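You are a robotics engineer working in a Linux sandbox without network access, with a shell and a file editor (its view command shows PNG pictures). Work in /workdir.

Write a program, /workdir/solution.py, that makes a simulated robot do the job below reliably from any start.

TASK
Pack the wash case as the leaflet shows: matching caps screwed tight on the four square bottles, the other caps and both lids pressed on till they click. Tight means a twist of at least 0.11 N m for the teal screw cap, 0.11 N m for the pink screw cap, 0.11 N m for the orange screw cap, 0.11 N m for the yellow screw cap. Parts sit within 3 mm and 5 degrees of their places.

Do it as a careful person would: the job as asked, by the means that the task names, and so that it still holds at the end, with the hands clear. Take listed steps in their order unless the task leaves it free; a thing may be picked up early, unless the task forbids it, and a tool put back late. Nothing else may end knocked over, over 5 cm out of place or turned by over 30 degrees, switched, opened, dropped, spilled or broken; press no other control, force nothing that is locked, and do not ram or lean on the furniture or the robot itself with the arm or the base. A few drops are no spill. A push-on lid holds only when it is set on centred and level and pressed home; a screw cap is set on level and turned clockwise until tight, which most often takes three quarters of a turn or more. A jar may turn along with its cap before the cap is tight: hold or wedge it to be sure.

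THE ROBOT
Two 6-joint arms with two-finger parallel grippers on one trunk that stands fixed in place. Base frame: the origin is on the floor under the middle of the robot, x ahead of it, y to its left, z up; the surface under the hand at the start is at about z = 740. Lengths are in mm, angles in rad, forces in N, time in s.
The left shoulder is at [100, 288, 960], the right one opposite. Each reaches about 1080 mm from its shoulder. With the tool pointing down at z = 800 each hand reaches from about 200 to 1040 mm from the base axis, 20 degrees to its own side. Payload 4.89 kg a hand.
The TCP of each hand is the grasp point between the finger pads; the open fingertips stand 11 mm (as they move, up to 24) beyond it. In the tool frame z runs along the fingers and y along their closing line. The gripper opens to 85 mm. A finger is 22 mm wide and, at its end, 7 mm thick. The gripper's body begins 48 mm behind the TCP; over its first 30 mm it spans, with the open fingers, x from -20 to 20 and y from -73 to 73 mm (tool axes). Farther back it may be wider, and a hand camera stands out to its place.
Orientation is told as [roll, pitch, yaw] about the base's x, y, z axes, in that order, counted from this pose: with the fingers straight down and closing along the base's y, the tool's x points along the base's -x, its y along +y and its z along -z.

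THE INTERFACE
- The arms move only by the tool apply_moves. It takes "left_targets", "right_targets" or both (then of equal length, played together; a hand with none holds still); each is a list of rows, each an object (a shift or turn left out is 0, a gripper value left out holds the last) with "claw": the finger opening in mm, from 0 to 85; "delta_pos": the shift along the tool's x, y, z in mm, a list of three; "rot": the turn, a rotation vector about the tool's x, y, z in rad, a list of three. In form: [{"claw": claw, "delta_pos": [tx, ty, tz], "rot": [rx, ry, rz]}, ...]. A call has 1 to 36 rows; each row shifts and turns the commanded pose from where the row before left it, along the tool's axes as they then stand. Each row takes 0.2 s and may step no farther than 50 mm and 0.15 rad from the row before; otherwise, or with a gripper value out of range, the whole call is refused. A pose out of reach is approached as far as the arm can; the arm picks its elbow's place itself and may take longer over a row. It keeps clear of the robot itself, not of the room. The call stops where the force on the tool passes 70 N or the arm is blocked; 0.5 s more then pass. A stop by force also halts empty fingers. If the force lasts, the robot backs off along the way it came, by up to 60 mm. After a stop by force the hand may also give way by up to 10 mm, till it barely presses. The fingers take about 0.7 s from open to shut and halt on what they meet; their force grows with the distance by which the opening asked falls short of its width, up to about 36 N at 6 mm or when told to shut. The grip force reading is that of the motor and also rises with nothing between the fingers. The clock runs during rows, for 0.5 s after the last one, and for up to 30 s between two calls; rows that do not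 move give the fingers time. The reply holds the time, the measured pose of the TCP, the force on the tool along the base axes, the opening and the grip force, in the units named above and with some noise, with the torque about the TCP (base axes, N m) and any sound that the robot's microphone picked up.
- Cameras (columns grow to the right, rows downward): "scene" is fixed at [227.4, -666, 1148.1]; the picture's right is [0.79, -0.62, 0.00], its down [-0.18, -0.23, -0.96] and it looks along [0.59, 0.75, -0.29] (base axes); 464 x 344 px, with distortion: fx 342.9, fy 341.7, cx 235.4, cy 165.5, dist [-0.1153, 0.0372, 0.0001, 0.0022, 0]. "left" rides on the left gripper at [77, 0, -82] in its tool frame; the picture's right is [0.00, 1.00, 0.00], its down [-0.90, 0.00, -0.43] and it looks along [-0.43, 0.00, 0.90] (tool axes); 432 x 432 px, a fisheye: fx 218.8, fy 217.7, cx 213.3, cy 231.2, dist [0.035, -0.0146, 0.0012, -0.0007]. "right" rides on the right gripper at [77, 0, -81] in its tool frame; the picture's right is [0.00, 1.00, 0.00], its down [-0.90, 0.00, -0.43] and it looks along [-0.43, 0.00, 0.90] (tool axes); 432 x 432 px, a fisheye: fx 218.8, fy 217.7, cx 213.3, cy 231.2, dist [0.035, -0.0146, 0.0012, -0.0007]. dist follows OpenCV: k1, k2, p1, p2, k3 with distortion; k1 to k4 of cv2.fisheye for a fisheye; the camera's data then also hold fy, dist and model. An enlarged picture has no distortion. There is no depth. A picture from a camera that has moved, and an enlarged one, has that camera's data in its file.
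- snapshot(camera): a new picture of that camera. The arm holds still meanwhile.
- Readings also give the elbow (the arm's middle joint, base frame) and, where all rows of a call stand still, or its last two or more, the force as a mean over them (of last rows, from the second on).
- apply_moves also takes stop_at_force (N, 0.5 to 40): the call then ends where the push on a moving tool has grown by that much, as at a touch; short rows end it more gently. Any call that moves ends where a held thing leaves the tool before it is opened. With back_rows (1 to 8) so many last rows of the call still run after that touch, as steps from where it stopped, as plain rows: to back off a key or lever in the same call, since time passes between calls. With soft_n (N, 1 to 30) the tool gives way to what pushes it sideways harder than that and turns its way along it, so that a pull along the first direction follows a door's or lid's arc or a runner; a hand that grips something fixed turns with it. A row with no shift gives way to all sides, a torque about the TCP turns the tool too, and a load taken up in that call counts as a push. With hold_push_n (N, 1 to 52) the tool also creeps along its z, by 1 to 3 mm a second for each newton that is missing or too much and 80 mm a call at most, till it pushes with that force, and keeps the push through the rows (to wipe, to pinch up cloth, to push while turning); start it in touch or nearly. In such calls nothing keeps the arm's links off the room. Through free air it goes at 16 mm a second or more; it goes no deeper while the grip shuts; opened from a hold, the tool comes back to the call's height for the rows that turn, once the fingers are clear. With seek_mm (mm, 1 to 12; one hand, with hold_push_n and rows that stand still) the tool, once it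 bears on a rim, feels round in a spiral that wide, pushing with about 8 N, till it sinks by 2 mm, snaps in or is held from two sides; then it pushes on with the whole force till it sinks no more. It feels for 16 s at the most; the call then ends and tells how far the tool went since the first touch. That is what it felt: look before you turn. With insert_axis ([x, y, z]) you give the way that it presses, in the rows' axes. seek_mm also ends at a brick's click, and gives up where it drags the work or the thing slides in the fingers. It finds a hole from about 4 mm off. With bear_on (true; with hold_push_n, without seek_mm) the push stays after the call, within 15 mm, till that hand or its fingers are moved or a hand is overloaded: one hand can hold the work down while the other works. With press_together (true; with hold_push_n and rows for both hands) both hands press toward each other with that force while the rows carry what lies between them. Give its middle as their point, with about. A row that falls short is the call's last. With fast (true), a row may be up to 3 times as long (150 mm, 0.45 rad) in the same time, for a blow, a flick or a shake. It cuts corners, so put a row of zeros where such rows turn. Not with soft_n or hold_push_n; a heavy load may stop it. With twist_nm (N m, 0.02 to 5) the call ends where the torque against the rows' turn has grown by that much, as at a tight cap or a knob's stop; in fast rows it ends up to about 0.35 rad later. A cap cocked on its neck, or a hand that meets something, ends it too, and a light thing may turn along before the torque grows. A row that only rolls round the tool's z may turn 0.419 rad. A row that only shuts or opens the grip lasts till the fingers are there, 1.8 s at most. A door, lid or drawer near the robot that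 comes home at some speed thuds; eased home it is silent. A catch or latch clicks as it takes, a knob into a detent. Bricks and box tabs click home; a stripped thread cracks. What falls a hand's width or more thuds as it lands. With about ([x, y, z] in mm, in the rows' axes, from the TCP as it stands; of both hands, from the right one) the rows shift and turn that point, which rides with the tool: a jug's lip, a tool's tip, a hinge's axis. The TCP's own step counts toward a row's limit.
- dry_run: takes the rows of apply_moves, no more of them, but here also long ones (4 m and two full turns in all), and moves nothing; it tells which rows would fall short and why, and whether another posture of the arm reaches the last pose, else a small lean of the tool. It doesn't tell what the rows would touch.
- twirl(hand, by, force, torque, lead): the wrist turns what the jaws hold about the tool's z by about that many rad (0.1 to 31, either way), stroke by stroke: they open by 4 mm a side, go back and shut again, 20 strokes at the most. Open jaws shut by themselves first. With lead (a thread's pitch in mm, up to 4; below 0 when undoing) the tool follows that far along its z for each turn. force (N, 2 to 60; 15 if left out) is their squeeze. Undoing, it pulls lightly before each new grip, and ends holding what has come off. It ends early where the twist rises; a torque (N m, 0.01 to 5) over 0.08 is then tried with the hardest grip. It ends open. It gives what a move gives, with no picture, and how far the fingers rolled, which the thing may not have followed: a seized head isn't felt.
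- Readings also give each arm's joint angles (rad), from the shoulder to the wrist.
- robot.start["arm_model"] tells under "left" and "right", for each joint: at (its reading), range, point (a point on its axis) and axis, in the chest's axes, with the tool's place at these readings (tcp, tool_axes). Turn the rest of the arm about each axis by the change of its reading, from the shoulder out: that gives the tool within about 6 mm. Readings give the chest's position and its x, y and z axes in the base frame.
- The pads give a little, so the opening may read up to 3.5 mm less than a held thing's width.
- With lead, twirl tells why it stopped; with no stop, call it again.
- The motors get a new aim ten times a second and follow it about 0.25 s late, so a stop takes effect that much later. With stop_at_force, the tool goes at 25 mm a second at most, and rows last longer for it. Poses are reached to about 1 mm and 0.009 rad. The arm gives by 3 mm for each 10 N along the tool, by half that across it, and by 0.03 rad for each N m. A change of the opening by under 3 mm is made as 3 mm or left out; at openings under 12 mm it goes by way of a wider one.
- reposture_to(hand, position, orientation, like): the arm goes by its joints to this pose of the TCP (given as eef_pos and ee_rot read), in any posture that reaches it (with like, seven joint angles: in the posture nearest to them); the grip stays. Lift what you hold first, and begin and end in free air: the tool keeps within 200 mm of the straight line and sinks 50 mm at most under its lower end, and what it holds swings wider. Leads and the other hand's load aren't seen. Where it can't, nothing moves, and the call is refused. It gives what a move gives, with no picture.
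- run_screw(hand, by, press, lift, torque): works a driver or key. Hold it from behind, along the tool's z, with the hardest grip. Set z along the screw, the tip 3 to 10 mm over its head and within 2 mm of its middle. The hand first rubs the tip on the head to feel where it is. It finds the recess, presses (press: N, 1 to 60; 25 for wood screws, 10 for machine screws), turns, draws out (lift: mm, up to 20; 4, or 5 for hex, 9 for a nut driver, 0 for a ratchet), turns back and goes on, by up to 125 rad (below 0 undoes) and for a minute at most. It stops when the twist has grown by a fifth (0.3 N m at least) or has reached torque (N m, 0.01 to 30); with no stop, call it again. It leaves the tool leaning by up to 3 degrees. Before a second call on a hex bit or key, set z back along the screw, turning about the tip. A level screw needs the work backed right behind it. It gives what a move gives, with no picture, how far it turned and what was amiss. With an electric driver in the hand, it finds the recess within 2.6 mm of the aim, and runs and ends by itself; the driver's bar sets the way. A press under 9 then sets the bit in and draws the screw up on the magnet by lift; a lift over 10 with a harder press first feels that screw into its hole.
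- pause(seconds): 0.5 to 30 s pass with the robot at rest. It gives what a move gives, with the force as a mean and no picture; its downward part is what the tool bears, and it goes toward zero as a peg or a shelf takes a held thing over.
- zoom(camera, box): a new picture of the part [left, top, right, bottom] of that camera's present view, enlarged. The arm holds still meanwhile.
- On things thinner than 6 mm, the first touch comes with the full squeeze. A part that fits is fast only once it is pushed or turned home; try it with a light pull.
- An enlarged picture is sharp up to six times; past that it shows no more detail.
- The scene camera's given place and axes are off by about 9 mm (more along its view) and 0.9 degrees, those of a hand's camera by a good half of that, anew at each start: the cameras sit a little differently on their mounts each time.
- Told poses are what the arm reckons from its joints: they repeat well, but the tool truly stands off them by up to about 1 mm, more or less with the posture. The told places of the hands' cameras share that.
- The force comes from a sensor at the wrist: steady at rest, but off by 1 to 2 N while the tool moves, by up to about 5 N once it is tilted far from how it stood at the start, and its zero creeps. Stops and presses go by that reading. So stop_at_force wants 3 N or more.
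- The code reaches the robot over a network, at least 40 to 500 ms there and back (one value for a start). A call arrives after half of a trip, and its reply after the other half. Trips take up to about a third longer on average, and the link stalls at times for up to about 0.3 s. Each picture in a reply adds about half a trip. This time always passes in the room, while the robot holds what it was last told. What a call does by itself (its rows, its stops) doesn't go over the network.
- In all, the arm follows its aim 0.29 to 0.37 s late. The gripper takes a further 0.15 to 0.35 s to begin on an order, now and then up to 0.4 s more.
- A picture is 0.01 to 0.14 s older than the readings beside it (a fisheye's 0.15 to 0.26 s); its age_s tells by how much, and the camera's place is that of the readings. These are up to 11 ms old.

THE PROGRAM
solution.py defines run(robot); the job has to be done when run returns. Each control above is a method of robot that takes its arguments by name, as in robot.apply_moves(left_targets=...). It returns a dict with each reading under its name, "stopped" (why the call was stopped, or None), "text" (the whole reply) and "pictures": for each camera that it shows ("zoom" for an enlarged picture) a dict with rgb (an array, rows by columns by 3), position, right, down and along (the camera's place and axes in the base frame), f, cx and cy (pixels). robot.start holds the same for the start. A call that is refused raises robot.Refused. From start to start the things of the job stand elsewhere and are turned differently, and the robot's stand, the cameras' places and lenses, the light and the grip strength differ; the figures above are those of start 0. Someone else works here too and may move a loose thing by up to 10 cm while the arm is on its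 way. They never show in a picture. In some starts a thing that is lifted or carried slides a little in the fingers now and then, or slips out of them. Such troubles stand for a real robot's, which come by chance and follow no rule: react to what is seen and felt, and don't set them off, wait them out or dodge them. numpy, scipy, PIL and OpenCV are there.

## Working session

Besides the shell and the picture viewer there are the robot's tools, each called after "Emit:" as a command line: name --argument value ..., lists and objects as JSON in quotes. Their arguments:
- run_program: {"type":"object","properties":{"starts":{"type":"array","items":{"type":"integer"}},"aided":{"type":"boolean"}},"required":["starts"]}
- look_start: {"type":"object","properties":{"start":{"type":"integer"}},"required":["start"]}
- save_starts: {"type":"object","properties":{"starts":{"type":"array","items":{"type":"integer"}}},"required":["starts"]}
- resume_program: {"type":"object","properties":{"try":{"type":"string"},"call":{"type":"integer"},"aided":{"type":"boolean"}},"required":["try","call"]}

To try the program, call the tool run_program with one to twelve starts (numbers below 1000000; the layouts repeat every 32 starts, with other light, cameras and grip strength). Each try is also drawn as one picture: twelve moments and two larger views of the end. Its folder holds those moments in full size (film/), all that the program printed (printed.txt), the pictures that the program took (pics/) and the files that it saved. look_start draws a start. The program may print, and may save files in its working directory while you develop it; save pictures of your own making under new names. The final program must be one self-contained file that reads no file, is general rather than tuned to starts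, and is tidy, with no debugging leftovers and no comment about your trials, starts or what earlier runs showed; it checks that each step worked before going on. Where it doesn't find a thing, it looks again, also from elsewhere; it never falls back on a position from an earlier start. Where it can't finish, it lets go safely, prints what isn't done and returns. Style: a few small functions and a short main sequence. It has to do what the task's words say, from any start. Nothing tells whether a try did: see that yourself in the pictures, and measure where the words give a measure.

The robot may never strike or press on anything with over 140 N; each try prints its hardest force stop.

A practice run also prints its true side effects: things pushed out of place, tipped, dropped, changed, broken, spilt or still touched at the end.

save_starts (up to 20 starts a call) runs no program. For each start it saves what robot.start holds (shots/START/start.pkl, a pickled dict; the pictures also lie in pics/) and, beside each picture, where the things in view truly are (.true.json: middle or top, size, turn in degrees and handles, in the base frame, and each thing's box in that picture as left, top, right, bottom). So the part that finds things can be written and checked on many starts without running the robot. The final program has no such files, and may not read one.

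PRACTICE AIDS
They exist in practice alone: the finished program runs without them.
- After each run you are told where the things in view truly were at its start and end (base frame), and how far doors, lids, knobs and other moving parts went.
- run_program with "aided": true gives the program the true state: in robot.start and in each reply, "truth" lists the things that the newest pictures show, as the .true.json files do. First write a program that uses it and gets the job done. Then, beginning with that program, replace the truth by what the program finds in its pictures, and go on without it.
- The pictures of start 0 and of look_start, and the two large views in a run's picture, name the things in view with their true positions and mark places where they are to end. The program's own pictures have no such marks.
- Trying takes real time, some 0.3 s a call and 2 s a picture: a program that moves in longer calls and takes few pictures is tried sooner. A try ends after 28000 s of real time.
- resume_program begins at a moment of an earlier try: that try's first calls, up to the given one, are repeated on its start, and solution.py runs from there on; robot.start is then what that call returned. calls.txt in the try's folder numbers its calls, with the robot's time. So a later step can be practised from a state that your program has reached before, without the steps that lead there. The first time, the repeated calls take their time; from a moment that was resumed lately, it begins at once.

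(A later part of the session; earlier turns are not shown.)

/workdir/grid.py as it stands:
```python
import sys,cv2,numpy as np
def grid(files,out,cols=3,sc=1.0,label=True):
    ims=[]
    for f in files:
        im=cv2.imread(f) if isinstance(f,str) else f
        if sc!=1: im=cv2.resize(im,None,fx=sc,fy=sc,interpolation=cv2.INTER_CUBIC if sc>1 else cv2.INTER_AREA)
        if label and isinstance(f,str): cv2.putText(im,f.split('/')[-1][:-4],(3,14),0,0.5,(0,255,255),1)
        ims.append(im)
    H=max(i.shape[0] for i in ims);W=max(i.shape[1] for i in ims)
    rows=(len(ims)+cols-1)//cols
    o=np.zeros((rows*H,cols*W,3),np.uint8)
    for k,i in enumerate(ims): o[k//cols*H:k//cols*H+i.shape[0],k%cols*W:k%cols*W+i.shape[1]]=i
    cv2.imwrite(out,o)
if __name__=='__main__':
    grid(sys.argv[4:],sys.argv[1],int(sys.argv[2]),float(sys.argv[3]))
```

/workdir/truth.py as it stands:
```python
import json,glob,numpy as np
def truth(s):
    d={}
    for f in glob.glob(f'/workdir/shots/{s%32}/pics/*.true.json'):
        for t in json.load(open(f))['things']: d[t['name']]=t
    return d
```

Emit:
run_program --starts '[101,102,103,104,105,106]'

```text
start 101: the program ran to its end; ended at 1919 s after 780 calls; force stops 0; side effects: none; picture: runs/017_start101/film.png
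truly, at the start (base frame, mm): wash case middle [766.0, -11.0, 754.0], turned -91.0 degrees; shampoo bottle middle [597.0, 440.0, 776.0], turned 114.0 degrees; conditioner bottle middle [964.0, 407.0, 776.0], turned -20.0 degrees; shower gel bottle middle [832.0, 167.0, 776.0], turned 147.0 degrees; lotion bottle middle [742.0, 451.0, 776.0], turned 106.0 degrees; spray bottle middle [736.0, 187.0, 777.0], turned -151.0 degrees; cream pot middle [898.0, 490.0, 762.0], turned 171.0 degrees; travel toothbrush middle [870.0, 367.0, 785.0], turned -111.0 degrees; lip balm middle [744.0, 336.0, 771.0], turned 46.0 degrees; soap case middle [706.0, 280.0, 769.0], turned -176.0 degrees; teal screw cap middle [907.0, 80.0, 749.0], turned -26.0 degrees; pink screw cap middle [582.0, 299.0, 749.0], turned 168.0 degrees; orange screw cap middle [847.0, 231.0, 749.0], turned -129.0 degrees; yellow screw cap middle [817.0, 310.0, 749.0], turned -148.0 degrees; purple spray cap middle [601.0, 87.0, 753.0], turned -10.0 degrees; white pot lid middle [917.0, -62.0, 747.0], turned -110.0 degrees
truly, at the end (base frame, mm): wash case middle [752.0, -15.0, 754.0], turned -89.0 degrees; shampoo bottle middle [781.0, 72.0, 782.0], turned 91.0 degrees; conditioner bottle middle [782.0, 14.0, 782.0], turned -89.0 degrees; shower gel bottle middle [782.0, -44.0, 782.0], turned 90.0 degrees; lotion bottle middle [783.0, -102.0, 782.0], turned -180.0 degrees; spray bottle middle [720.0, 83.0, 783.0], turned -180.0 degrees; cream pot middle [720.0, 27.0, 768.0], turned 51.0 degrees; travel toothbrush middle [720.0, -26.0, 791.0], turned -111.0 degrees; lip balm middle [721.0, -67.0, 777.0], turned -74.0 degrees; soap case middle [721.0, -113.0, 775.0], turned -90.0 degrees; teal screw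 cap middle [781.0, 72.0, 815.0], turned 128.0 degrees; pink screw cap middle [782.0, 14.0, 815.0], turned 128.0 degrees; orange screw cap middle [782.0, -44.0, 815.0], turned -158.0 degrees; yellow screw cap middle [783.0, -102.0, 815.0], turned -179.0 degrees; purple spray cap middle [720.0, 83.0, 813.0], turned -54.0 degrees; white pot lid middle [720.0, 27.0, 790.0], turned 41.0 degrees
shampoo bottle: it does not go in
shampoo bottle: it does not go in
lotion bottle: it does not go in
green tube cap: the left arm did not get there: out of reach
clear lid: the right arm did not get there: out of reach
Not done: clear lid

start 102: the program ran to its end; ended at 1305 s after 588 calls; force stops 0; side effects: none; picture: runs/017_start102/film.png
truly, at the start (base frame, mm): wash case middle [622.0, -5.0, 754.0], turned 92.0 degrees; shampoo bottle middle [717.0, 250.0, 776.0], turned 93.0 degrees; conditioner bottle middle [1017.0, 297.0, 776.0], turned 66.0 degrees; shower gel bottle middle [857.0, 269.0, 776.0], turned 45.0 degrees; lotion bottle middle [843.0, -69.0, 776.0], turned -37.0 degrees; spray bottle middle [721.0, 309.0, 777.0], turned 151.0 degrees; cream pot middle [492.0, 184.0, 762.0], turned -79.0 degrees; travel toothbrush middle [800.0, 267.0, 785.0], turned -120.0 degrees; lip balm middle [919.0, 173.0, 771.0], turned 32.0 degrees; soap case middle [765.0, 48.0, 769.0], turned 82.0 degrees; teal screw cap middle [880.0, 76.0, 749.0], turned -3.0 degrees; pink screw cap middle [709.0, 362.0, 749.0], turned 151.0 degrees; orange screw cap middle [747.0, 115.0, 749.0], turned 158.0 degrees; yellow screw cap middle [782.0, -55.0, 749.0], turned -76.0 degrees; purple spray cap middle [878.0, -150.0, 753.0], turned 127.0 degrees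; white pot lid middle [805.0, 119.0, 747.0], turned -13.0 degrees
truly, at the end (base frame, mm): wash case middle [621.0, -4.0, 754.0], turned 91.0 degrees; shampoo bottle middle [593.0, -92.0, 782.0], turned 179.0 degrees; conditioner bottle middle [591.0, -34.0, 782.0], turned 179.0 degrees; shower gel bottle middle [590.0, 25.0, 782.0], turned -91.0 degrees; lotion bottle middle [589.0, 83.0, 782.0], turned -1.0 degrees; spray bottle middle [654.0, -101.0, 783.0], turned 102.0 degrees; cream pot middle [654.0, -46.0, 768.0], turned -78.0 degrees; travel toothbrush middle [653.0, 6.0, 791.0], turned -119.0 degrees; lip balm middle [651.0, 49.0, 777.0], turned 93.0 degrees; soap case middle [651.0, 93.0, 775.0], turned 91.0 degrees; teal screw cap middle [593.0, -92.0, 815.0], turned -47.0 degrees; pink screw cap middle [591.0, -34.0, 815.0], turned 150.0 degrees; orange screw cap middle [590.0, 25.0, 815.0], turned -9.0 degrees; yellow screw cap middle [589.0, 83.0, 815.0], turned -48.0 degrees; purple spray cap middle [654.0, -101.0, 813.0], turned 165.0 degrees; white pot lid middle [654.0, -46.0, 790.0], turned -49.0 degrees
spray bottle: it does not sit in its place
spray bottle: it does not sit in its place
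The wash case is packed.

start 103: the program ran to its end; ended at 536 s after 267 calls; force stops 0; side effects: none; picture: runs/017_start103/film.png
truly, at the start (base frame, mm): wash case middle [658.0, 2.0, 754.0], turned -81.0 degrees; shampoo bottle middle [758.0, 388.0, 776.0], turned 58.0 degrees; conditioner bottle middle [428.0, 132.0, 776.0], turned 89.0 degrees; shower gel bottle middle [458.0, 245.0, 776.0], turned 69.0 degrees; lotion bottle middle [683.0, 433.0, 776.0], turned -74.0 degrees; spray bottle middle [512.0, 333.0, 777.0], turned 157.0 degrees; cream pot middle [778.0, 83.0, 762.0], turned 86.0 degrees; travel toothbrush middle [803.0, 332.0, 785.0], turned -119.0 degrees; lip balm middle [509.0, 110.0, 771.0], turned -139.0 degrees; soap case middle [993.0, 265.0, 769.0], turned 51.0 degrees; teal screw cap middle [605.0, 217.0, 749.0], turned -21.0 degrees; pink screw cap middle [528.0, -41.0, 749.0], turned -104.0 degrees; orange screw cap middle [828.0, -21.0, 749.0], turned -61.0 degrees; yellow screw cap middle [774.0, 7.0, 749.0], turned -164.0 degrees; purple spray cap middle [699.0, -175.0, 753.0], turned -99.0 degrees; white pot lid middle [803.0, -119.0, 747.0], turned 166.0 degrees
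truly, at the end (base frame, mm): wash case middle [655.0, 72.0, 754.0], turned -83.0 degrees; shampoo bottle middle [674.0, 161.0, 782.0], turned 97.0 degrees; conditioner bottle middle [681.0, 104.0, 782.0], turned 7.0 degrees; shower gel bottle middle [688.0, 46.0, 782.0], turned 7.0 degrees; lotion bottle middle [695.0, -11.0, 782.0], turned -83.0 degrees; spray bottle middle [512.0, 333.0, 777.0], turned 157.0 degrees; cream pot middle [778.0, 83.0, 762.0], turned 86.0 degrees; travel toothbrush middle [803.0, 332.0, 785.0], turned -119.0 degrees; lip balm middle [509.0, 110.0, 771.0], turned -139.0 degrees; soap case middle [993.0, 265.0, 769.0], turned 51.0 degrees; teal screw cap middle [634.0, 156.0, 777.0], turned -39.0 degrees; pink screw cap middle [528.0, -41.0, 749.0], turned -104.0 degrees; orange screw cap middle [828.0, -21.0, 749.0], turned -61.0 degrees; yellow screw cap middle [774.0, 7.0, 749.0], turned -164.0 degrees; purple spray cap middle [699.0, -175.0, 753.0], turned -99.0 degrees; white pot lid middle [803.0, -119.0, 747.0], turned 166.0 degrees
shampoo bottle: the left camera could not be calibrated
shower gel bottle: it does not sit in its place
teal screw cap: something is in the way
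teal screw cap: it is not to be seen
teal screw cap: it is not to be seen
Not done: teal screw cap, pink screw cap, orange screw cap, yellow screw cap, toothbrush, cream pot, spray bottle, soap case, lip balm, green tube cap, white pot lid, purple spray cap, clear lid

start 104: the program ran to its end; ended at 1564 s after 635 calls; force stops 0; side effects: none; picture: runs/017_start104/film.png
truly, at the start (base frame, mm): wash case middle [793.0, 88.0, 754.0], turned -96.0 degrees; shampoo bottle middle [795.0, 267.0, 776.0], turned -81.0 degrees; conditioner bottle middle [727.0, 382.0, 776.0], turned 88.0 degrees; shower gel bottle middle [660.0, 443.0, 776.0], turned 7.0 degrees; lotion bottle middle [569.0, 367.0, 776.0], turned -12.0 degrees; spray bottle middle [857.0, 264.0, 777.0], turned -124.0 degrees; cream pot middle [996.0, 311.0, 762.0], turned -163.0 degrees; travel toothbrush middle [987.0, 415.0, 785.0], turned -96.0 degrees; lip balm middle [841.0, 389.0, 771.0], turned -119.0 degrees; soap case middle [506.0, 241.0, 769.0], turned 95.0 degrees; teal screw cap middle [721.0, 328.0, 749.0], turned -16.0 degrees; pink screw cap middle [632.0, 149.0, 749.0], turned -50.0 degrees; orange screw cap middle [619.0, 28.0, 749.0], turned -69.0 degrees; yellow screw cap middle [905.0, 449.0, 749.0], turned -141.0 degrees; purple spray cap middle [935.0, 210.0, 753.0], turned -45.0 degrees; white pot lid middle [921.0, -33.0, 747.0], turned -62.0 degrees
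truly, at the end (base frame, mm): wash case middle [733.0, 75.0, 754.0], turned -102.0 degrees; shampoo bottle middle [780.0, 154.0, 782.0], turned -104.0 degrees; conditioner bottle middle [768.0, 98.0, 782.0], turned -104.0 degrees; shower gel bottle middle [757.0, 41.0, 782.0], turned -104.0 degrees; lotion bottle middle [745.0, -16.0, 782.0], turned -104.0 degrees; spray bottle middle [723.0, 178.0, 783.0], turned 180.0 degrees; cream pot middle [711.0, 123.0, 768.0], turned -172.0 degrees; travel toothbrush middle [700.0, 71.0, 791.0], turned 93.0 degrees; lip balm middle [691.0, 32.0, 777.0], turned -84.0 degrees; soap case middle [683.0, -13.0, 775.0], turned 78.0 degrees; teal screw cap middle [780.0, 154.0, 815.0], turned -87.0 degrees; pink screw cap middle [768.0, 98.0, 815.0], turned -105.0 degrees; orange screw cap middle [757.0, 41.0, 815.0], turned -113.0 degrees; yellow screw cap middle [745.0, -16.0, 815.0], turned 137.0 degrees; purple spray cap middle [723.0, 178.0, 813.0], turned 3.0 degrees; white pot lid middle [711.0, 123.0, 790.0], turned 46.0 degrees
shampoo bottle: the left camera could not be calibrated
white pot lid: it is not to be seen in the fingers
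clear lid: it is not to be seen in the fingers
clear lid: it is not to be seen in the fingers
clear lid: it is not to be seen in the fingers
Not done: clear lid

start 105: the program ran to its end; ended at 1190 s after 479 calls; force stops 0; side effects: none; picture: runs/017_start105/film.png
truly, at the start (base frame, mm): wash case middle [519.0, -27.0, 754.0], turned 127.0 degrees; shampoo bottle middle [914.0, 370.0, 776.0], turned 146.0 degrees; conditioner bottle middle [731.0, 178.0, 776.0], turned 11.0 degrees; shower gel bottle middle [757.0, 447.0, 776.0], turned 91.0 degrees; lotion bottle middle [523.0, 265.0, 776.0], turned 71.0 degrees; spray bottle middle [639.0, 316.0, 777.0], turned -89.0 degrees; cream pot middle [875.0, 291.0, 762.0], turned -46.0 degrees; travel toothbrush middle [720.0, 363.0, 785.0], turned -61.0 degrees; lip balm middle [773.0, 269.0, 771.0], turned 23.0 degrees; soap case middle [646.0, 238.0, 769.0], turned 31.0 degrees; teal screw cap middle [729.0, 308.0, 749.0], turned 73.0 degrees; pink screw cap middle [786.0, 132.0, 749.0], turned -18.0 degrees; orange screw cap middle [813.0, -201.0, 749.0], turned 128.0 degrees; yellow screw cap middle [773.0, -80.0, 749.0], turned -85.0 degrees; purple spray cap middle [795.0, 189.0, 753.0], turned -54.0 degrees; white pot lid middle [712.0, -26.0, 747.0], turned -51.0 degrees
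truly, at the end (base frame, mm): wash case middle [518.0, -27.0, 754.0], turned 126.0 degrees; shampoo bottle middle [545.0, -115.0, 782.0], turned 124.0 degrees; conditioner bottle middle [511.0, -68.0, 782.0], turned -56.0 degrees; shower gel bottle middle [477.0, -21.0, 782.0], turned 124.0 degrees; lotion bottle middle [443.0, 26.0, 782.0], turned 34.0 degrees; spray bottle middle [602.0, -87.0, 783.0], turned -98.0 degrees; cream pot middle [569.0, -43.0, 768.0], turned -58.0 degrees; travel toothbrush middle [538.0, -1.0, 791.0], turned -14.0 degrees; lip balm middle [514.0, 33.0, 777.0], turned -61.0 degrees; soap case middle [487.0, 70.0, 775.0], turned 126.0 degrees; teal screw cap middle [545.0, -115.0, 815.0], turned 93.0 degrees; pink screw cap middle [511.0, -68.0, 815.0], turned 2.0 degrees; orange screw cap middle [477.0, -21.0, 815.0], turned 74.0 degrees; yellow screw cap middle [443.0, 26.0, 815.0], turned -5.0 degrees; purple spray cap middle [602.0, -87.0, 813.0], turned -79.0 degrees; white pot lid middle [569.0, -43.0, 790.0], turned -44.0 degrees
The wash case is packed.

start 106: the program ran to its end; ended at 1679 s after 648 calls; force stops 0; side effects: none; picture: runs/017_start106/film.png
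truly, at the start (base frame, mm): wash case middle [667.0, 16.0, 754.0], turned -92.0 degrees; shampoo bottle middle [678.0, 197.0, 776.0], turned -1.0 degrees; conditioner bottle middle [477.0, 397.0, 776.0], turned 4.0 degrees; shower gel bottle middle [557.0, 360.0, 776.0], turned 150.0 degrees; lotion bottle middle [773.0, 441.0, 776.0], turned 171.0 degrees; spray bottle middle [893.0, 320.0, 777.0], turned -54.0 degrees; cream pot middle [560.0, 212.0, 762.0], turned -108.0 degrees; travel toothbrush middle [684.0, 292.0, 785.0], turned -57.0 degrees; lip balm middle [758.0, 274.0, 771.0], turned -22.0 degrees; soap case middle [797.0, 141.0, 769.0], turned 178.0 degrees; teal screw cap middle [517.0, 95.0, 749.0], turned -25.0 degrees; pink screw cap middle [773.0, -73.0, 749.0], turned -173.0 degrees; orange screw cap middle [820.0, -146.0, 749.0], turned 53.0 degrees; yellow screw cap middle [849.0, 204.0, 749.0], turned -104.0 degrees; purple spray cap middle [538.0, -83.0, 753.0], turned 81.0 degrees; white pot lid middle [816.0, 44.0, 747.0], turned 144.0 degrees
truly, at the end (base frame, mm): wash case middle [667.0, 19.0, 754.0], turned -93.0 degrees; shampoo bottle middle [702.0, 104.0, 782.0], turned -4.0 degrees; conditioner bottle middle [699.0, 46.0, 782.0], turned -95.0 degrees; shower gel bottle middle [696.0, -12.0, 782.0], turned 85.0 degrees; lotion bottle middle [693.0, -70.0, 782.0], turned 175.0 degrees; spray bottle middle [641.0, 118.0, 783.0], turned -104.0 degrees; cream pot middle [638.0, 61.0, 768.0], turned -110.0 degrees; travel toothbrush middle [635.0, 11.0, 791.0], turned -75.0 degrees; lip balm middle [633.0, -31.0, 777.0], turned 34.0 degrees; soap case middle [630.0, -77.0, 775.0], turned -93.0 degrees; teal screw cap middle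 [702.0, 104.0, 815.0], turned 0.0 degrees; pink screw cap middle [699.0, 46.0, 815.0], turned 41.0 degrees; orange screw cap middle [696.0, -12.0, 815.0], turned 93.0 degrees; yellow screw cap middle [693.0, -70.0, 815.0], turned -169.0 degrees; purple spray cap middle [641.0, 118.0, 813.0], turned 123.0 degrees; white pot lid middle [638.0, 61.0, 790.0], turned 96.0 degrees
lotion bottle: it does not go in
green tube cap: it is not where it was seen
green tube cap: the right arm did not get there: out of reach
The wash case is packed.
```

```bash
cd /workdir; cat show.py; cd runs/017_start101 && grep -n "TROUBLE\|mounts" log.txt | cut -c1-220; sed -n 1,70p log.txt | cut -c1-230
```

```text
# show.py run n n n ... : logged views with the fitted outlines
from lib import *
import sys
def logged(run):
    V,cams,L=load(glob.glob(f'/workdir/runs/{run}*/log.pkl')[0])
    for h in cams: cams[h].mount,cams[h].wood=L[-1]['cams'][h]
    return V,cams,L
def scene_at(L,n):
    sc=FS()
    for t in (sc.case,sc.leaflet,sc.wall,sc.clutter,*sc.parts): t.pose=L[n]['things'].get(t.name)
    return sc,{t.name:t for t in (sc.case,*sc.parts)}
def picture(V,L,n,sc_=1):
    sc,T=scene_at(L,n); ts=[]
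    for who,name,before,after,q in L[n]['fits']: T[name].pose=after; ts.append(T[name])
    return draw(V[n],ts,sc.opaque(),sc=sc_,txt='%d '%n+' '.join('%s %.2f'%(f[1][:8],f[4]) for f in L[n]['fits']))
if __name__=='__main__':
    ims=[]; run=None
    for a in sys.argv[1:]:
        if '_' in a: V,cams,L=logged(a)
        else: ims.append(picture(V,L,int(a)))
    grid(ims,'v/a.png',3 if len(ims)!=4 else 2)
8:  81    mounts [array([ 1.65,  6.31,  2.42, -8.11,  8.63,  4.06]), array([-0.27,  0.22, -1.84, -1.03, -3.94, -2.51])]
34: 151 !! TROUBLE shampoo bottle it does not go in
42: 200    mounts [array([ 1.65,  6.31,  2.42, -8.11,  8.63,  4.06]), array([-0.27,  0.22, -1.84, -1.03, -3.94, -2.51])]
70: 271 !! TROUBLE shampoo bottle it does not go in
78: 325    mounts [array([ 1.65,  6.31,  2.42, -8.11,  8.63,  4.06]), array([-0.27,  0.22, -1.84, -1.03, -3.94, -2.51])]
148: 544 !! TROUBLE lotion bottle it does not go in
156: 605    mounts [array([ 1.65,  6.31,  2.42, -8.11,  8.63,  4.06]), array([-0.27,  0.22, -1.84, -1.03, -3.94, -2.51])]
403:1758 !! TROUBLE green tube cap the left arm did not get there: out of reach
407:1792    mounts [array([ 1.65,  6.31,  2.42, -8.11,  8.63,  4.06]), array([-0.27,  0.22, -1.84, -1.03, -3.94, -2.51])]
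479:2073 !! TROUBLE clear lid the right arm did not get there: out of reach
   0  - let_go
   0 == survey
  30    FIT find_case wash case #3 q=0.49 d [ 0.84  3.77 -0.07] deg [ 0.   -0.   -0.47] at [760.8  -0.2 753.9]
  50    FIT calibrate wash case #12 q=0.99 d [  4.65 -10.01  -0.02] deg [ 0.01  0.   -0.09] at [765.5 -10.2 753.9]
  51    FIT calibrate wash case #15 q=0.98 d [-0.15  0.03  0.  ] deg [ 0.01  0.   -0.04] at [765.3 -10.2 753.9]
  74    FIT calibrate wash case #18 q=0.99 d [ 0.75 -1.41 -0.01] deg [ 0.   -0.   -0.68] at [766.1 -11.6 753.9]
  74    FIT calibrate wash case #21 q=0.97 d [-0.03  0.03  0.  ] deg [-0.01  0.    0.07] at [766.1 -11.6 753.9]
  81    mounts [array([ 1.65,  6.31,  2.42, -8.11,  8.63,  4.06]), array([-0.27,  0.22, -1.84, -1.03, -3.94, -2.51])]
  81    found [('shampoo bottle', [597, 441, 776]), ('conditioner bottle', [962, 408, 776]), ('shower gel bottle', [831, 169, 776]), ('lotion bottle', [741, 452, 776]), ('teal screw cap', [906, 81, 749]), ('pink screw cap', [581, 
  81 == pack shampoo bottle
  81  - choose_grip shampoo bottle
  81    grip left [ 0.   0.  55.6] fingers [ 0.  0. -1.] yaw [ 0.47 -0.   -0.  ]
  90    FIT look_at shampoo bottle #22 q=0.77 d [ 0.16 -0.01 -0.  ] deg [-0.    0.   -2.97] at [597.  441.  776.1]
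  94    FIT look_at shampoo bottle #23 q=0.80 d [-0.38 -0.05 -0.03] deg [ 0.01 -0.01 -0.2 ] at [596.6 441.  776.1]
  99    FIT look_at_grip shampoo bottle #24 q=0.56 d [ 0.55  0.02 -0.  ] deg [-0.01  0.01 -0.  ] at [596.8 441.8 776.1]
 108    FIT look_in_hand shampoo bottle #25 q=0.64 d [ 0. -0.  0.] deg [-0. -0.  0.] at [796.7  74.8 894.8]
 108    FIT look_in_hand shampoo bottle #25 q=0.80 d [-0.45  0.    0.18] deg [ 0.    0.34 -0.  ] at [797.2  74.8 894.6]
 108    FIT look_at_case wash case #25 q=0.98 d [-0.6   1.35 -0.02] deg [0.01 0.   0.58] at [765.5 -10.2 753.8]
 113    FIT look_in_hand shampoo bottle #26 q=0.60 d [-0. -0. -0.] deg [-0.01  0.01  0.  ] at [795.9  76.2 826.5]
 113    FIT look_in_hand shampoo bottle #26 q=0.76 d [-1.07  0.01  1.57] deg [ 0.01  1.38 -0.  ] at [796.9  76.2 824.9]
 113    FIT look_at_case wash case #26 q=0.99 d [ 0.08 -0.09  0.  ] deg [0.   0.   0.02] at [765.5 -10.3 753.8]
 122    insert>feel t=154.6 l [795.8  75.9 801.6] w 32.8 F [-0.3 -0.1  4.4] Mz 0.03 | 
 125    insert>move t=156.8 l [795.8  76.1 838.4] w 32.8 F [ 0.3 -0.1 -0.4] Mz 0.0 | 
 128    FIT look_in_hand shampoo bottle #27 q=0.71 d [ 0.  0. -0.] deg [-0.01 -0.   -0.  ] at [796.8  76.3 825.7]
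 128    FIT look_in_hand shampoo bottle #27 q=0.82 d [-0.79  0.03  0.93] deg [0.01 0.82 0.  ] at [797.6  76.3 824.8]
 128    FIT look_at_case wash case #27 q=0.99 d [-0.21 -0.1   0.01] deg [0.   0.   0.07] at [765.3 -10.4 753.9]
 136    insert>feel t=166.7 l [794.4  76.6 802. ] w 32.8 F [-0.4  0.2  4.3] Mz 0.0 | 
 139    insert>move t=169.0 l [793.6  75.8 838.3] w 32.8 F [ 0.5  0.4 -0.4] Mz -0.01 | 
 141    FIT look_in_hand shampoo bottle #28 q=0.81 d [ 0.  0. -0.] deg [-0.01  0.   -0.  ] at [795.9  76.1 826.1]
 141    FIT look_in_hand shampoo bottle #28 q=0.86 d [-0.4   0.03  0.49] deg [0.01 0.41 0.  ] at [796.3  76.1 825.6]
 141    FIT look_at_case wash case #28 q=0.98 d [-1.14  0.08 -0.  ] deg [-0.    0.    0.42] at [764.2 -10.3 753.8]
 149    insert>feel t=178.7 l [791.9  76.2 802. ] w 32.8 F [-0.5  0.2  4.2] Mz 0.0 | 
 151    insert>move t=180.9 l [791.8  76.1 838.2] w 32.8 F [-0.1 -0.1 -1.2] Mz -0.01 | 
 151 !! TROUBLE shampoo bottle it does not go in
 151  - let_go
 153  - set_aside
 157    FIT look_in_hand shampoo bottle #29 q=0.62 d [0. 0. 0.] deg [-0.01  0.01 -0.01] at [569.6 -39.7 896. ]
 157    FIT look_in_hand shampoo bottle #29 q=0.70 d [-0.36  0.05  0.27] deg [0.01 0.45 0.01] at [569.9 -39.8 895.7]
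 165    set_aside>feel t=195.2 l [568.1 -39.1 796.2] w 32.8 F [ 0.2 -0.2  0.2] Mz 0.02 | stopped in row 9 (left hand): the force on the tool changed by as much as was asked; the commanded pose now lies on the row's line, as far al
 168 == survey
 198    FIT find_case wash case #33 q=0.76 d [-0.64  2.02 -0.06] deg [0.01 0.   0.4 ] at [763.4 -10.  753.9]
 200    mounts [array([ 1.65,  6.31,  2.42, -8.11,  8.63,  4.06]), array([-0.27,  0.22, -1.84, -1.03, -3.94, -2.51])]
 200    found [('shampoo bottle', [570, -39, 776]), ('conditioner bottle', [963, 409, 776]), ('shower gel bottle', [831, 169, 776]), ('lotion bottle', [741, 452, 776]), ('teal screw cap', [906, 81, 749]), ('pink screw cap', [581, 
 200 == pack shampoo bottle
 200  - lies_at_home shampoo bottle
 205    FIT offset_from_home shampoo bottle #40 q=0.02 d [0.07 0.01 3.  ] deg [-0.03  0.26 -0.  ] at [792.8  77.2 785.1]
 205  - choose_grip shampoo bottle
 205    grip left [ 0.   0.  55.6] fingers [ 0.  0. -1.] yaw [-0.51 -0.    0.  ]
 207    FIT look_at shampoo bottle #41 q=0.52 d [-0.78  0.1   0.01] deg [ 0.    0.   -0.71] at [568.8 -38.7 776.1]
 211    FIT look_at shampoo bottle #42 q=0.48 d [ 0.08 -0.15  0.01] deg [0.   0.   0.05] at [568.9 -38.9 776.1]
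 216    FIT look_at_grip shampoo bottle #43 q=0.55 d [ 1.29  0.01 -0.02] deg [ 0. -0. -0.] at [569.9 -39.6 776.1]
 223    FIT look_in_hand shampoo bottle #44 q=0.66 d [-0.  0. -0.] deg [ 0. -0. -0.] at [792.3  78.2 896.4]
 223    FIT look_in_hand shampoo bottle #44 q=0.82 d [-0.27 -0.    1.99] deg [-0.    1.82  0.  ] at [792.6  78.2 894.4]
 223    FIT look_at_case wash case #44 q=0.98 d [-0.18 -0.11 -0.01] deg [ 0.01  0.   -0.03] at [763.2 -10.1 753.9]
 230    FIT look_in_hand shampoo bottle #45 q=0.87 d [ 0.  0. -0.] deg [-0. -0.  0.] at [792.8  76.4 825.6]
 230    FIT look_in_hand shampoo bottle #45 q=0.86 d [-0.53  0.    0.82] deg [-0.    0.26  0.  ] at [793.4  76.4 824.8]
 230    FIT look_at_case wash case #45 q=0.99 d [ 0.18 -0.26  0.01] deg [0.   0.   0.02] at [763.4 -10.3 753.9]
 239    insert>feel t=282.1 l [791.4  77.  801.7] w 32.8 F [-0.5  0.6  4.1] Mz 0.01 | 
 242    insert>move t=284.5 l [791.5  76.8 838. ] w 32.8 F [ 0.2 -0.1 -1.1] Mz 0.0 | 
 246    FIT look_in_hand shampoo bottle #46 q=0.83 d [ 0.  0. -0.] deg [-0. -0. -0.] at [791.7  77.  825.2]
 246    FIT look_in_hand shampoo bottle #46 q=0.86 d [-0.52  0.    0.79] deg [-0.    0.25  0.  ] at [792.3  77.  824.4]
 246    FIT look_at_case wash case #46 q=0.99 d [-0.33  0.06  0.  ] deg [0.   0.   0.08] at [763.  -10.3 753.9]
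 255    insert>feel t=294.2 l [790.7  75.7 801.8] w 32.8 F [-1.3  0.1  4.4] Mz 0.0 | 
 258    insert>move t=296.4 l [790.4  76.3 837.3] w 32.8 F [ 0.5 -0.1 -0.8] Mz 0.0 | 
 260    FIT look_in_hand shampoo bottle #47 q=0.85 d [ 0.  0. -0.] deg [-0. -0. -0.] at [792.2  76.1 825.6]
 260    FIT look_in_hand shampoo bottle #47 q=0.87 d [-0.58  0.01  0.83] deg [0.   0.35 0.  ] at [792.8  76.2 824.8]
 260    FIT look_at_case wash case #47 q=0.99 d [-0.22 -0.11 -0.01] deg [-0.    0.    0.12] at [762.8 -10.4 753.9]
 269    insert>feel t=306.2 l [790.1  76.2 801.7] w 32.8 F [-1.2  0.3  4.8] Mz 0.0 | 
 271    insert>move t=308.4 l [789.8  76.4 837.6] w 32.8 F [ 0.3 -0.1 -0.8] Mz 0.0 | 
 271 !! TROUBLE shampoo bottle it does not go in
```

```bash
cd /workdir && cat lib.py && python3 show.py 017_start101 23 24 25 26 28 45
```

```text
import pickle,glob,time
for _f in sorted(glob.glob('/workdir/src/[a-g]_*.py')): exec(compile(open(_f).read(),_f,'exec'))
from grid import grid
from truth import truth
np.set_printoptions(suppress=True,precision=3,linewidth=170)
def load(f,cams=None):
    L=pickle.load(open(f,'rb')); cams=cams or dict(left=Camera(),right=Camera()); V=[]
    for e in L:
        if e.get('hand') in cams:
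            T=np.eye(4); T[:3,3],T[:3,:3]=e['pose']; v=View(e['pic'],cams[e['hand']],T,e['width']); v.tag=e['tag']; v.hand=e['hand']; V.append(v)
        else: V.append(None)
    return V,cams,L
def draw(view,things,others=(),gain=None,sc=1,txt='',reach=1):
    im=view.rgb[:,:,::-1]; im=np.clip(im*(gain or 130/np.median(im[...,1])),0,255).astype(np.uint8)
    im=cv2.resize(im,None,fx=sc,fy=sc,interpolation=cv2.INTER_CUBIC)
    for t in things:
        for c,p,d in visible_edges(view,t,[o for o in others if o is not t]):
            o,m,cl,px=nearest_edges(view,c,p,d,reach)
            for q,k,mm in zip((view.project(p)+.5)*sc-.5,cl,m): cv2.circle(im,tuple(np.int32(q*16)),8,(0,255,0) if k>.5 and abs(mm)<.4+px else (0,0,255),-1,cv2.LINE_AA,4)
    cv2.putText(im,txt,(3,14),0,0.5,(0,255,255),1)
    return im
def yaw_of(T): return np.degrees(np.arctan2(T[1,0],T[0,0]))
def tpose(t): return pose((*t['centre'][:2],t['foot_top_z'][0]),np.radians(t['yaw']))
NAMES={'toothbrush':'travel toothbrush'}
def setup(s,run='010'):
    V,cams,L=load(glob.glob(f'/workdir/runs/{run}_start{s}/log.pkl')[0]); tr=L[-1]['t']
    learn_wood(V[:6]); learn_wood(V[24:28]); case=Case()
    for vs in (V[6:9],V[28:31]):
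        case.pose=tpose(tr['wash case']); fit(case,vs,(10,10,.5,.003,.003,.1),reach=10,calibrate=True)
    return V,cams,tr,case
class FS(Scene):
    def __init__(s):
        s.case, s.leaflet, s.parts = Case(), leaflet(), parts_in_order()
        s.wall = Thing('wall', [box(None, (-200, 0, -50), (1400, 300, 900))]); s.wall.pose=pose((0, 590, TABLE))
        s.clutter = Thing("another job's things", [box(None, (300, -400, 0), (1200, 0, 50))])
        s.table = Thing('table', [box(None, (200, -900, -50), (1400, 900, 0))]); s.table.pose=pose((0, 0, TABLE))
def loadrun(f):
    V,cams,L=load(f if f.endswith('pkl') else glob.glob(f'/workdir/runs/{f}/log.pkl')[0]); E=L[-1]
    for h in cams: cams[h].mount,cams[h].wood=E['cams'][h]
    for v,e in zip(V,L):
        if v: v.e=e
    sc=FS()
    for t in (sc.case,sc.leaflet,sc.wall,sc.clutter,*sc.parts): t.pose=E['poses'].get(t.name)
    return [v for v in V if v],sc,E
```

View /workdir/v/a.png

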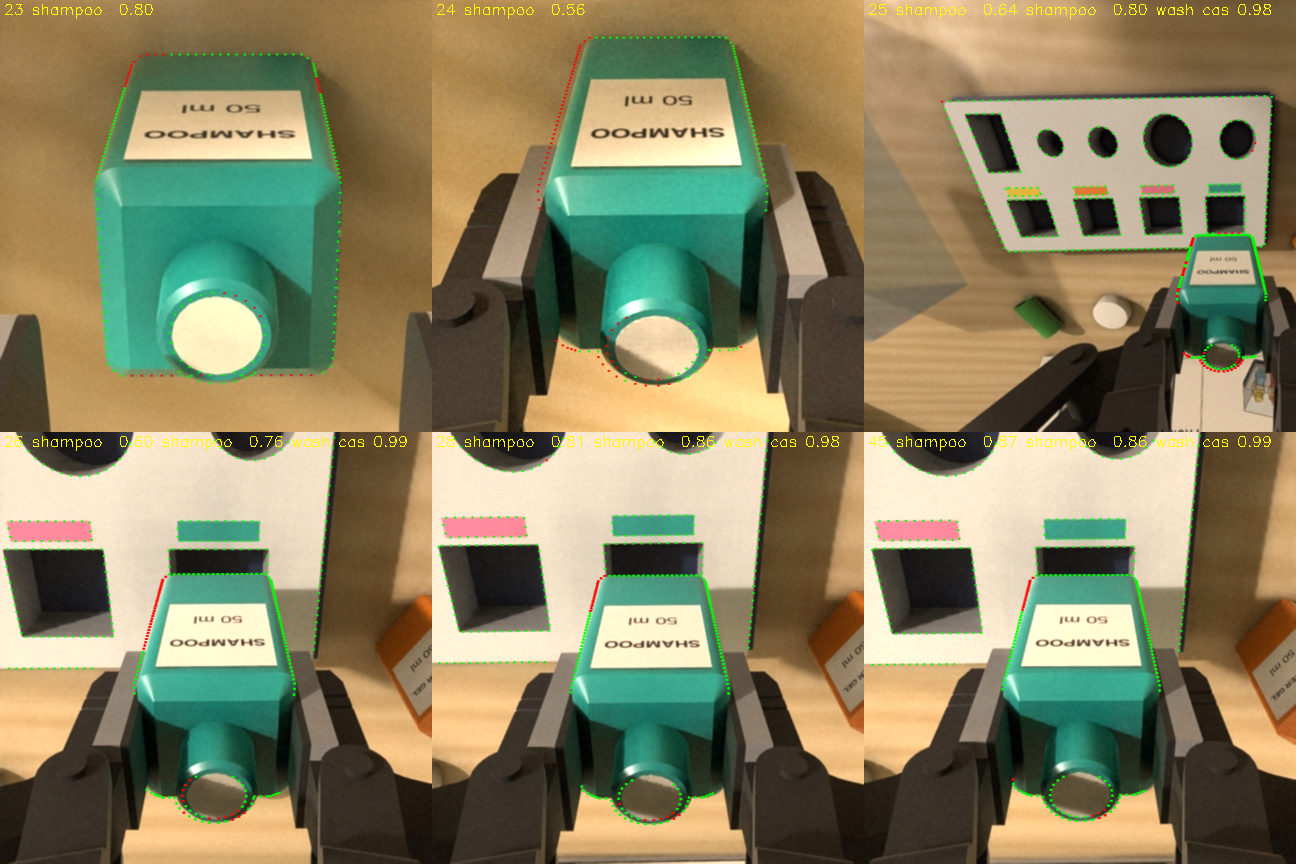

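```bash
cd /workdir/runs/017_start101 && sed -n 395,480p log.txt | cut -c1-250; tail -8 log.txt | cut -c1-250
```

```text
1721    FIT look_at_case wash case #183 q=0.86 d [-0.09  0.04 -0.  ] deg [-0.    0.   -0.02] at [758.5  -9.8 753.9]
1724    FIT look_in_hand green tube cap #184 q=0.78 d [ 0.  0. -0.] deg [ 0. -0. -0.] at [726.3 -20.3 882.5]
1724    FIT look_in_hand green tube cap #184 q=0.78 d [-0.03  0.01  0.05] deg [-0.   0.2 -0. ] at [726.3 -20.3 882.4]
1724    FIT look_at_case wash case #184 q=0.95 d [0.36 0.17 0.  ] deg [ 0.   -0.   -0.03] at [758.9  -9.6 753.9]
1736    insert>feel t=1610.8 l [727.3 -19.9 831.8] w 22.0 F [1.1 1.1 1.1] Mz 0.04 | stopped in row 21 (left hand): the force on the tool changed by as much as was asked; the commanded pose now lies on the row's line, as far along as the tool got
1741    _run_code>press t=1613.4 l [727.5 -20.  831.4] w 22.0 F [ 0.1  1.5 11.6] Mz 0.04 | 
1747    _run_code>press t=1616.0 l [727.9 -20.7 831.1] w 22.0 F [-1.3  2.3 18.8] Mz 0.04 | 
1753    _run_code>press t=1618.6 l [727.5 -21.  830. ] w 22.0 F [-4.1  3.1 30.5] Mz 0.04 | heard: snap
1758 !! TROUBLE green tube cap the left arm did not get there: out of reach
1758  - let_go
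1760 == survey
1791    FIT find_case wash case #188 q=0.62 d [-1.2   2.11 -0.01] deg [ 0.   -0.   -3.91] at [758.8  -9.9 753.9]
1792    mounts [array([ 1.65,  6.31,  2.42, -8.11,  8.63,  4.06]), array([-0.27,  0.22, -1.84, -1.03, -3.94, -2.51])]
1792    found [('green tube cap', [728, -21, 818]), ('white pot lid', [918, -64, 747]), ('purple spray cap', [600, 89, 753]), ('clear lid', [753, -292, 798])] case [758.8   -9.89 753.94]
1792 == pack green tube cap
1792  - lies_at_home green tube cap
1799    FIT offset_from_home green tube cap #195 q=0.93 d [-0.33 -2.03  1.43] deg [-0.01  0.24  0.  ] at [726.7 -22.5 817.5]
1799  - choose_grip green tube cap
1799    grip left [ 0.    0.   38.63] fingers [ 0.  0. -1.] yaw [-1.29  0.   -0.  ]
1804    FIT look_at green tube cap #196 q=0.79 d [ 0.71  2.12 -0.01] deg [ 0.   -0.01  0.  ] at [727.4 -20.4 817.5]
1808    FIT look_at green tube cap #197 q=0.78 d [-0.1   0.23 -0.01] deg [ 0.   -0.02  0.  ] at [727.3 -20.2 817.5]
1814    FIT look_at_grip green tube cap #198 q=0.56 d [ 0.1   0.01 -0.  ] deg [-0. -0.  0.] at [726.6 -20.5 817.5]
1819    FIT offset_from_home green tube cap #199 q=0.81 d [-0.16 -0.21  0.99] deg [-0.41 -0.22 -0.  ] at [726.8 -20.7 817.1]
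1819 == pack white pot lid
1819  - choose_grip white pot lid
1819    grip right [-2.9  -1.67 27.99] fingers [ 0.22  0.13 -0.97] yaw [-2.62  0.26  0.  ]
1826    FIT look_at white pot lid #200 q=0.87 d [-0.34  1.48 -0.03] deg [ 0. -0. -0.] at [917.7 -62.5 747.4]
1831    FIT look_at white pot lid #201 q=0.72 d [ 0.3  -0.33 -0.05] deg [ 0.01 -0.01 -0.  ] at [918.  -62.8 747.4]
1836    FIT look_at_grip white pot lid #202 q=0.45 d [-0.48  0.07  0.  ] deg [ 0.  0. -0.] at [918.4 -62.5 747.4]
1840  - set_aside
1851    FIT look_in_hand white pot lid #203 q=0.55 d [0. 0. 0.] deg [ 0. -0.  0.] at [601.3 -41.4 867.8]
1851    FIT look_in_hand white pot lid #203 q=0.73 d [ 0.81  0.05 -0.36] deg [  0.   -10.12   0.  ] at [600.7 -41.7 868.3]
1861    set_aside>feel t=1746.6 r [606.1 -35.6 769.3] w 39.2 F [0.  0.5 1.6] Mz 0.09 | stopped in row 5 (right hand): the force on the tool changed by as much as was asked; the commanded pose now lies on the row's line, as far along as the tool got
1864  - choose_grip white pot lid
1864    grip left [ 0.    0.   25.93] fingers [ 0.  0. -1.] yaw [-0.52  0.    0.  ]
1870    FIT look_at white pot lid #204 q=0.71 d [0.58 3.8  0.  ] deg [0. 0. 0.] at [600.6 -36.2 747.5]
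1874    FIT look_at white pot lid #205 q=0.65 d [-0.07  0.06 -0.  ] deg [ 0. -0.  0.] at [600.5 -36.1 747.5]
1879    FIT look_at_grip white pot lid #206 q=0.54 d [ 0.18  0.07 -0.  ] deg [0. 0. 0.] at [600.6 -36.3 747.5]
1886    FIT look_in_hand white pot lid #207 q=0.60 d [ 0.  0. -0.] deg [ 0.  0. -0.] at [725.2  32.1 866.5]
1886    FIT look_in_hand white pot lid #207 q=0.60 d [0.04 0.01 0.18] deg [-0.    0.11  0.  ] at [725.2  32.1 866.3]
1886    FIT look_at_case wash case #207 q=0.83 d [0.04 0.34 0.  ] deg [-0.    0.    0.03] at [758.8  -9.5 753.9]
1891    FIT look_in_hand white pot lid #208 q=0.54 d [ 0.  0. -0.] deg [ 0.  0. -0.] at [725.7  31.5 819.7]
1891    FIT look_in_hand white pot lid #208 q=0.54 d [-0.13  0.01  0.24] deg [-0.   -0.23 -0.  ] at [725.8  31.4 819.5]
1891    FIT look_at_case wash case #208 q=0.96 d [ 0.02 -0.36  0.  ] deg [-0.    0.   -0.02] at [758.9  -9.9 753.9]
1900    insert>feel t=1788.0 l [726.1  32.2 809.6] w 39.2 F [0.7 1.1 0.7] Mz 0.03 | stopped in row 7 (left hand): the force on the tool changed by as much as was asked; the commanded pose now lies on the row's line, as far along as the tool got
1906    _run_code>press t=1790.5 l [726.6  31.9 809.2] w 39.2 F [-0.1  2.  11.8] Mz 0.03 | 
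1913    _run_code>press t=1793.1 l [726.5  31.4 808.1] w 39.2 F [-2.5  1.8 19.2] Mz 0.04 | heard: snap
1918    FIT offset_from_home white pot lid #209 q=0.69 d [ 0.61  0.15 -0.6 ] deg [2.18 0.34 0.  ] at [726.7  31.6 788.9]
1918 == pack purple spray cap
1918  - choose_grip purple spray cap
1918    grip left [ 0.    0.   29.18] fingers [ 0.  0. -1.] yaw [-0.26 -0.    0.  ]
1922    FIT look_at purple spray cap #210 q=0.88 d [ 0.12 -0.62  0.01] deg [-0. -0.  0.] at [600.   88.5 753. ]
1927    FIT look_at purple spray cap #211 q=0.96 d [-0.27  0.13 -0.01] deg [-0.01 -0.    0.  ] at [599.7  88.6 753. ]
1932    FIT look_at_grip purple spray cap #212 q=0.60 d [ 0.24  0.03 -0.  ] deg [-0. -0.  0.] at [599.9  88.5 753. ]
1939    FIT look_in_hand purple spray cap #213 q=0.89 d [ 0.  0. -0.] deg [ 0. -0. -0.] at [724.9  88.  872.7]
1939    FIT look_in_hand purple spray cap #213 q=0.91 d [0.01 0.01 0.19] deg [-0.    0.32  0.  ] at [724.9  88.  872.5]
1939    FIT look_at_case wash case #213 q=0.78 d [-0.01  0.38 -0.  ] deg [-0.  0. -0.] at [758.9  -9.5 753.9]
1943    FIT look_in_hand purple spray cap #214 q=0.68 d [ 0.  0. -0.] deg [ 0.  0. -0.] at [724.6  87.8 855.3]
1943    FIT look_in_hand purple spray cap #214 q=0.66 d [0.05 0.01 0.08] deg [-0.    0.87  0.  ] at [724.6  87.9 855.2]
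1943    FIT look_at_case wash case #214 q=0.83 d [-0.02 -0.09 -0.  ] deg [-0.    0.    0.02] at [758.8  -9.6 753.9]
1951    insert>feel t=1831.7 l [724.5  87.5 836.4] w 27.6 F [0.7 0.7 1.1] Mz 0.03 | stopped in row 10 (left hand): the force on the tool changed by as much as was asked; the commanded pose now lies on the row's line, as far along as the tool got
1957    set_in>insert t=1834.4 l [725.7  88.1 830.6] w 27.6 F [0.4 0.9 1.5] Mz 0.03 | the left tool went since the first touch: [0.3, 0.3, -5.7] stopped in row 4 (left hand): it sank and bears again, or is held from two sides; the commanded pose is n
1960    insert>feel t=1836.0 l [725.7  88.  830.6] w 27.6 F [0.5 1.4 0.6] Mz 0.03 | stopped in row 4 (left hand): the force on the tool changed by as much as was asked; the commanded pose now lies on the row's line, as far along as the tool got
1966    _run_code>press t=1838.5 l [726.1  87.3 830.4] w 27.6 F [-1.8  1.9 11.7] Mz 0.03 | 
1972    _run_code>press t=1841.1 l [726.2  87.4 829.2] w 27.6 F [-4.9  1.7 18.7] Mz 0.03 | heard: snap
1977    FIT offset_from_home purple spray cap #215 q=0.93 d [ 0.13  0.04 -0.14] deg [-0.41 -0.07 -0.  ] at [725.1  87.8 812.9]
1977 == pack clear lid
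1977  - choose_grip clear lid
1977    grip right [  0.    0.  119.8] fingers [ 0.  0. -1.] yaw [ 0.05 -0.   -0.  ]
1983    FIT look_at clear lid #216 q=0.97 d [-0.45  0.52  0.01] deg [ 0.    0.   -1.05] at [ 752.1 -291.9  798.1]
1986    FIT look_at clear lid #217 q=0.97 d [-0.09  0.46  0.01] deg [-0.    0.    0.05] at [ 752.1 -291.4  798.1]
1991    FIT look_at_grip clear lid #218 q=0.74 d [ 0.06  0.08 -0.01] deg [-0.1   0.01 -0.03] at [ 752.1 -291.6  798.1]
1999    FIT look_in_hand clear lid #219 q=0.91 d [-0. -0. -0.] deg [-0.   -0.03 -0.01] at [759.2  -9.8 918.4]
1999    FIT look_in_hand clear lid #219 q=0.97 d [-0.01  0.02  0.89] deg [0.03 0.53 0.01] at [759.2  -9.8 917.5]
1999    FIT look_at_case wash case #219 q=0.51 d [ 0.62 -1.13 -0.  ] deg [ 0.   -0.   -0.57] at [759.5 -10.8 753.9]
2002    FIT look_in_hand clear lid #220 q=0.74 d [-0. -0. -0.] deg [-0.   -0.07 -0.02] at [759.5 -11.2 920.4]
2002    FIT look_in_hand clear lid #220 q=0.89 d [0.01 0.05 0.76] deg [0.06 0.49 0.02] at [759.5 -11.2 919.6]
2002    FIT look_at_case wash case #220 q=0.47 d [ 0.04 -0.09 -0.  ] deg [-0.   -0.   -0.02] at [759.5 -10.8 753.9]
2016    insert>feel t=1886.5 r [759.   -9.6 887.1] w 16.0 F [ 0.8 -0.3 -0.5] Mz 0.07 | stopped in row 34 (right hand): the force on the tool changed by as much as was asked; the commanded pose now lies on the row's line, as far along as the tool got
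2047    set_in>insert t=1898.5 r [756.2 -14.3 879.8] w 16.0 F [1.1 0.9 1.7] Mz 0.02 | the right tool went since the first touch: [-3.3, -3.5, -0.2] stopped in row 4 (right hand): it sank and bears again, or is held from two sides; the commanded pose 
2051    insert>feel t=1900.3 r [756.7 -14.  879.5] w 16.0 F [0.5 0.8 2. ] Mz 0.03 | stopped in row 4 (right hand): the force on the tool changed by as much as was asked; the commanded pose now lies on the row's line, as far along as the tool got
2057    _run_code>press t=1902.8 r [757.2 -13.5 879.4] w 16.0 F [0.2 0.  9.2] Mz 0.01 | 
2062    _run_code>press t=1905.4 r [757.4 -13.5 879.3] w 16.0 F [-1.1 -0.5 18.3] Mz -0.07 | 
2068    _run_code>press t=1908.0 r [757.3 -13.1 878. ] w 16.0 F [-4.1 -2.  27.5] Mz -0.09 | heard: snap
2073 !! TROUBLE clear lid the right arm did not get there: out of reach
2073  - let_go
2047    set_in>insert t=1898.5 r [756.2 -14.3 879.8] w 16.0 F [1.1 0.9 1.7] Mz 0.02 | the right tool went since the first touch: [-3.3, -3.5, -0.2] stopped in row 4 (right hand): it sank and bears again, or is held from two sides; the commanded pose 
2051    insert>feel t=1900.3 r [756.7 -14.  879.5] w 16.0 F [0.5 0.8 2. ] Mz 0.03 | stopped in row 4 (right hand): the force on the tool changed by as much as was asked; the commanded pose now lies on the row's line, as far along as the tool got
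2057    _run_code>press t=1902.8 r [757.2 -13.5 879.4] w 16.0 F [0.2 0.  9.2] Mz 0.01 | 
2062    _run_code>press t=1905.4 r [757.4 -13.5 879.3] w 16.0 F [-1.1 -0.5 18.3] Mz -0.07 | 
2068    _run_code>press t=1908.0 r [757.3 -13.1 878. ] w 16.0 F [-4.1 -2.  27.5] Mz -0.09 | heard: snap
2073 !! TROUBLE clear lid the right arm did not get there: out of reach
2073  - let_go
2078 END
```

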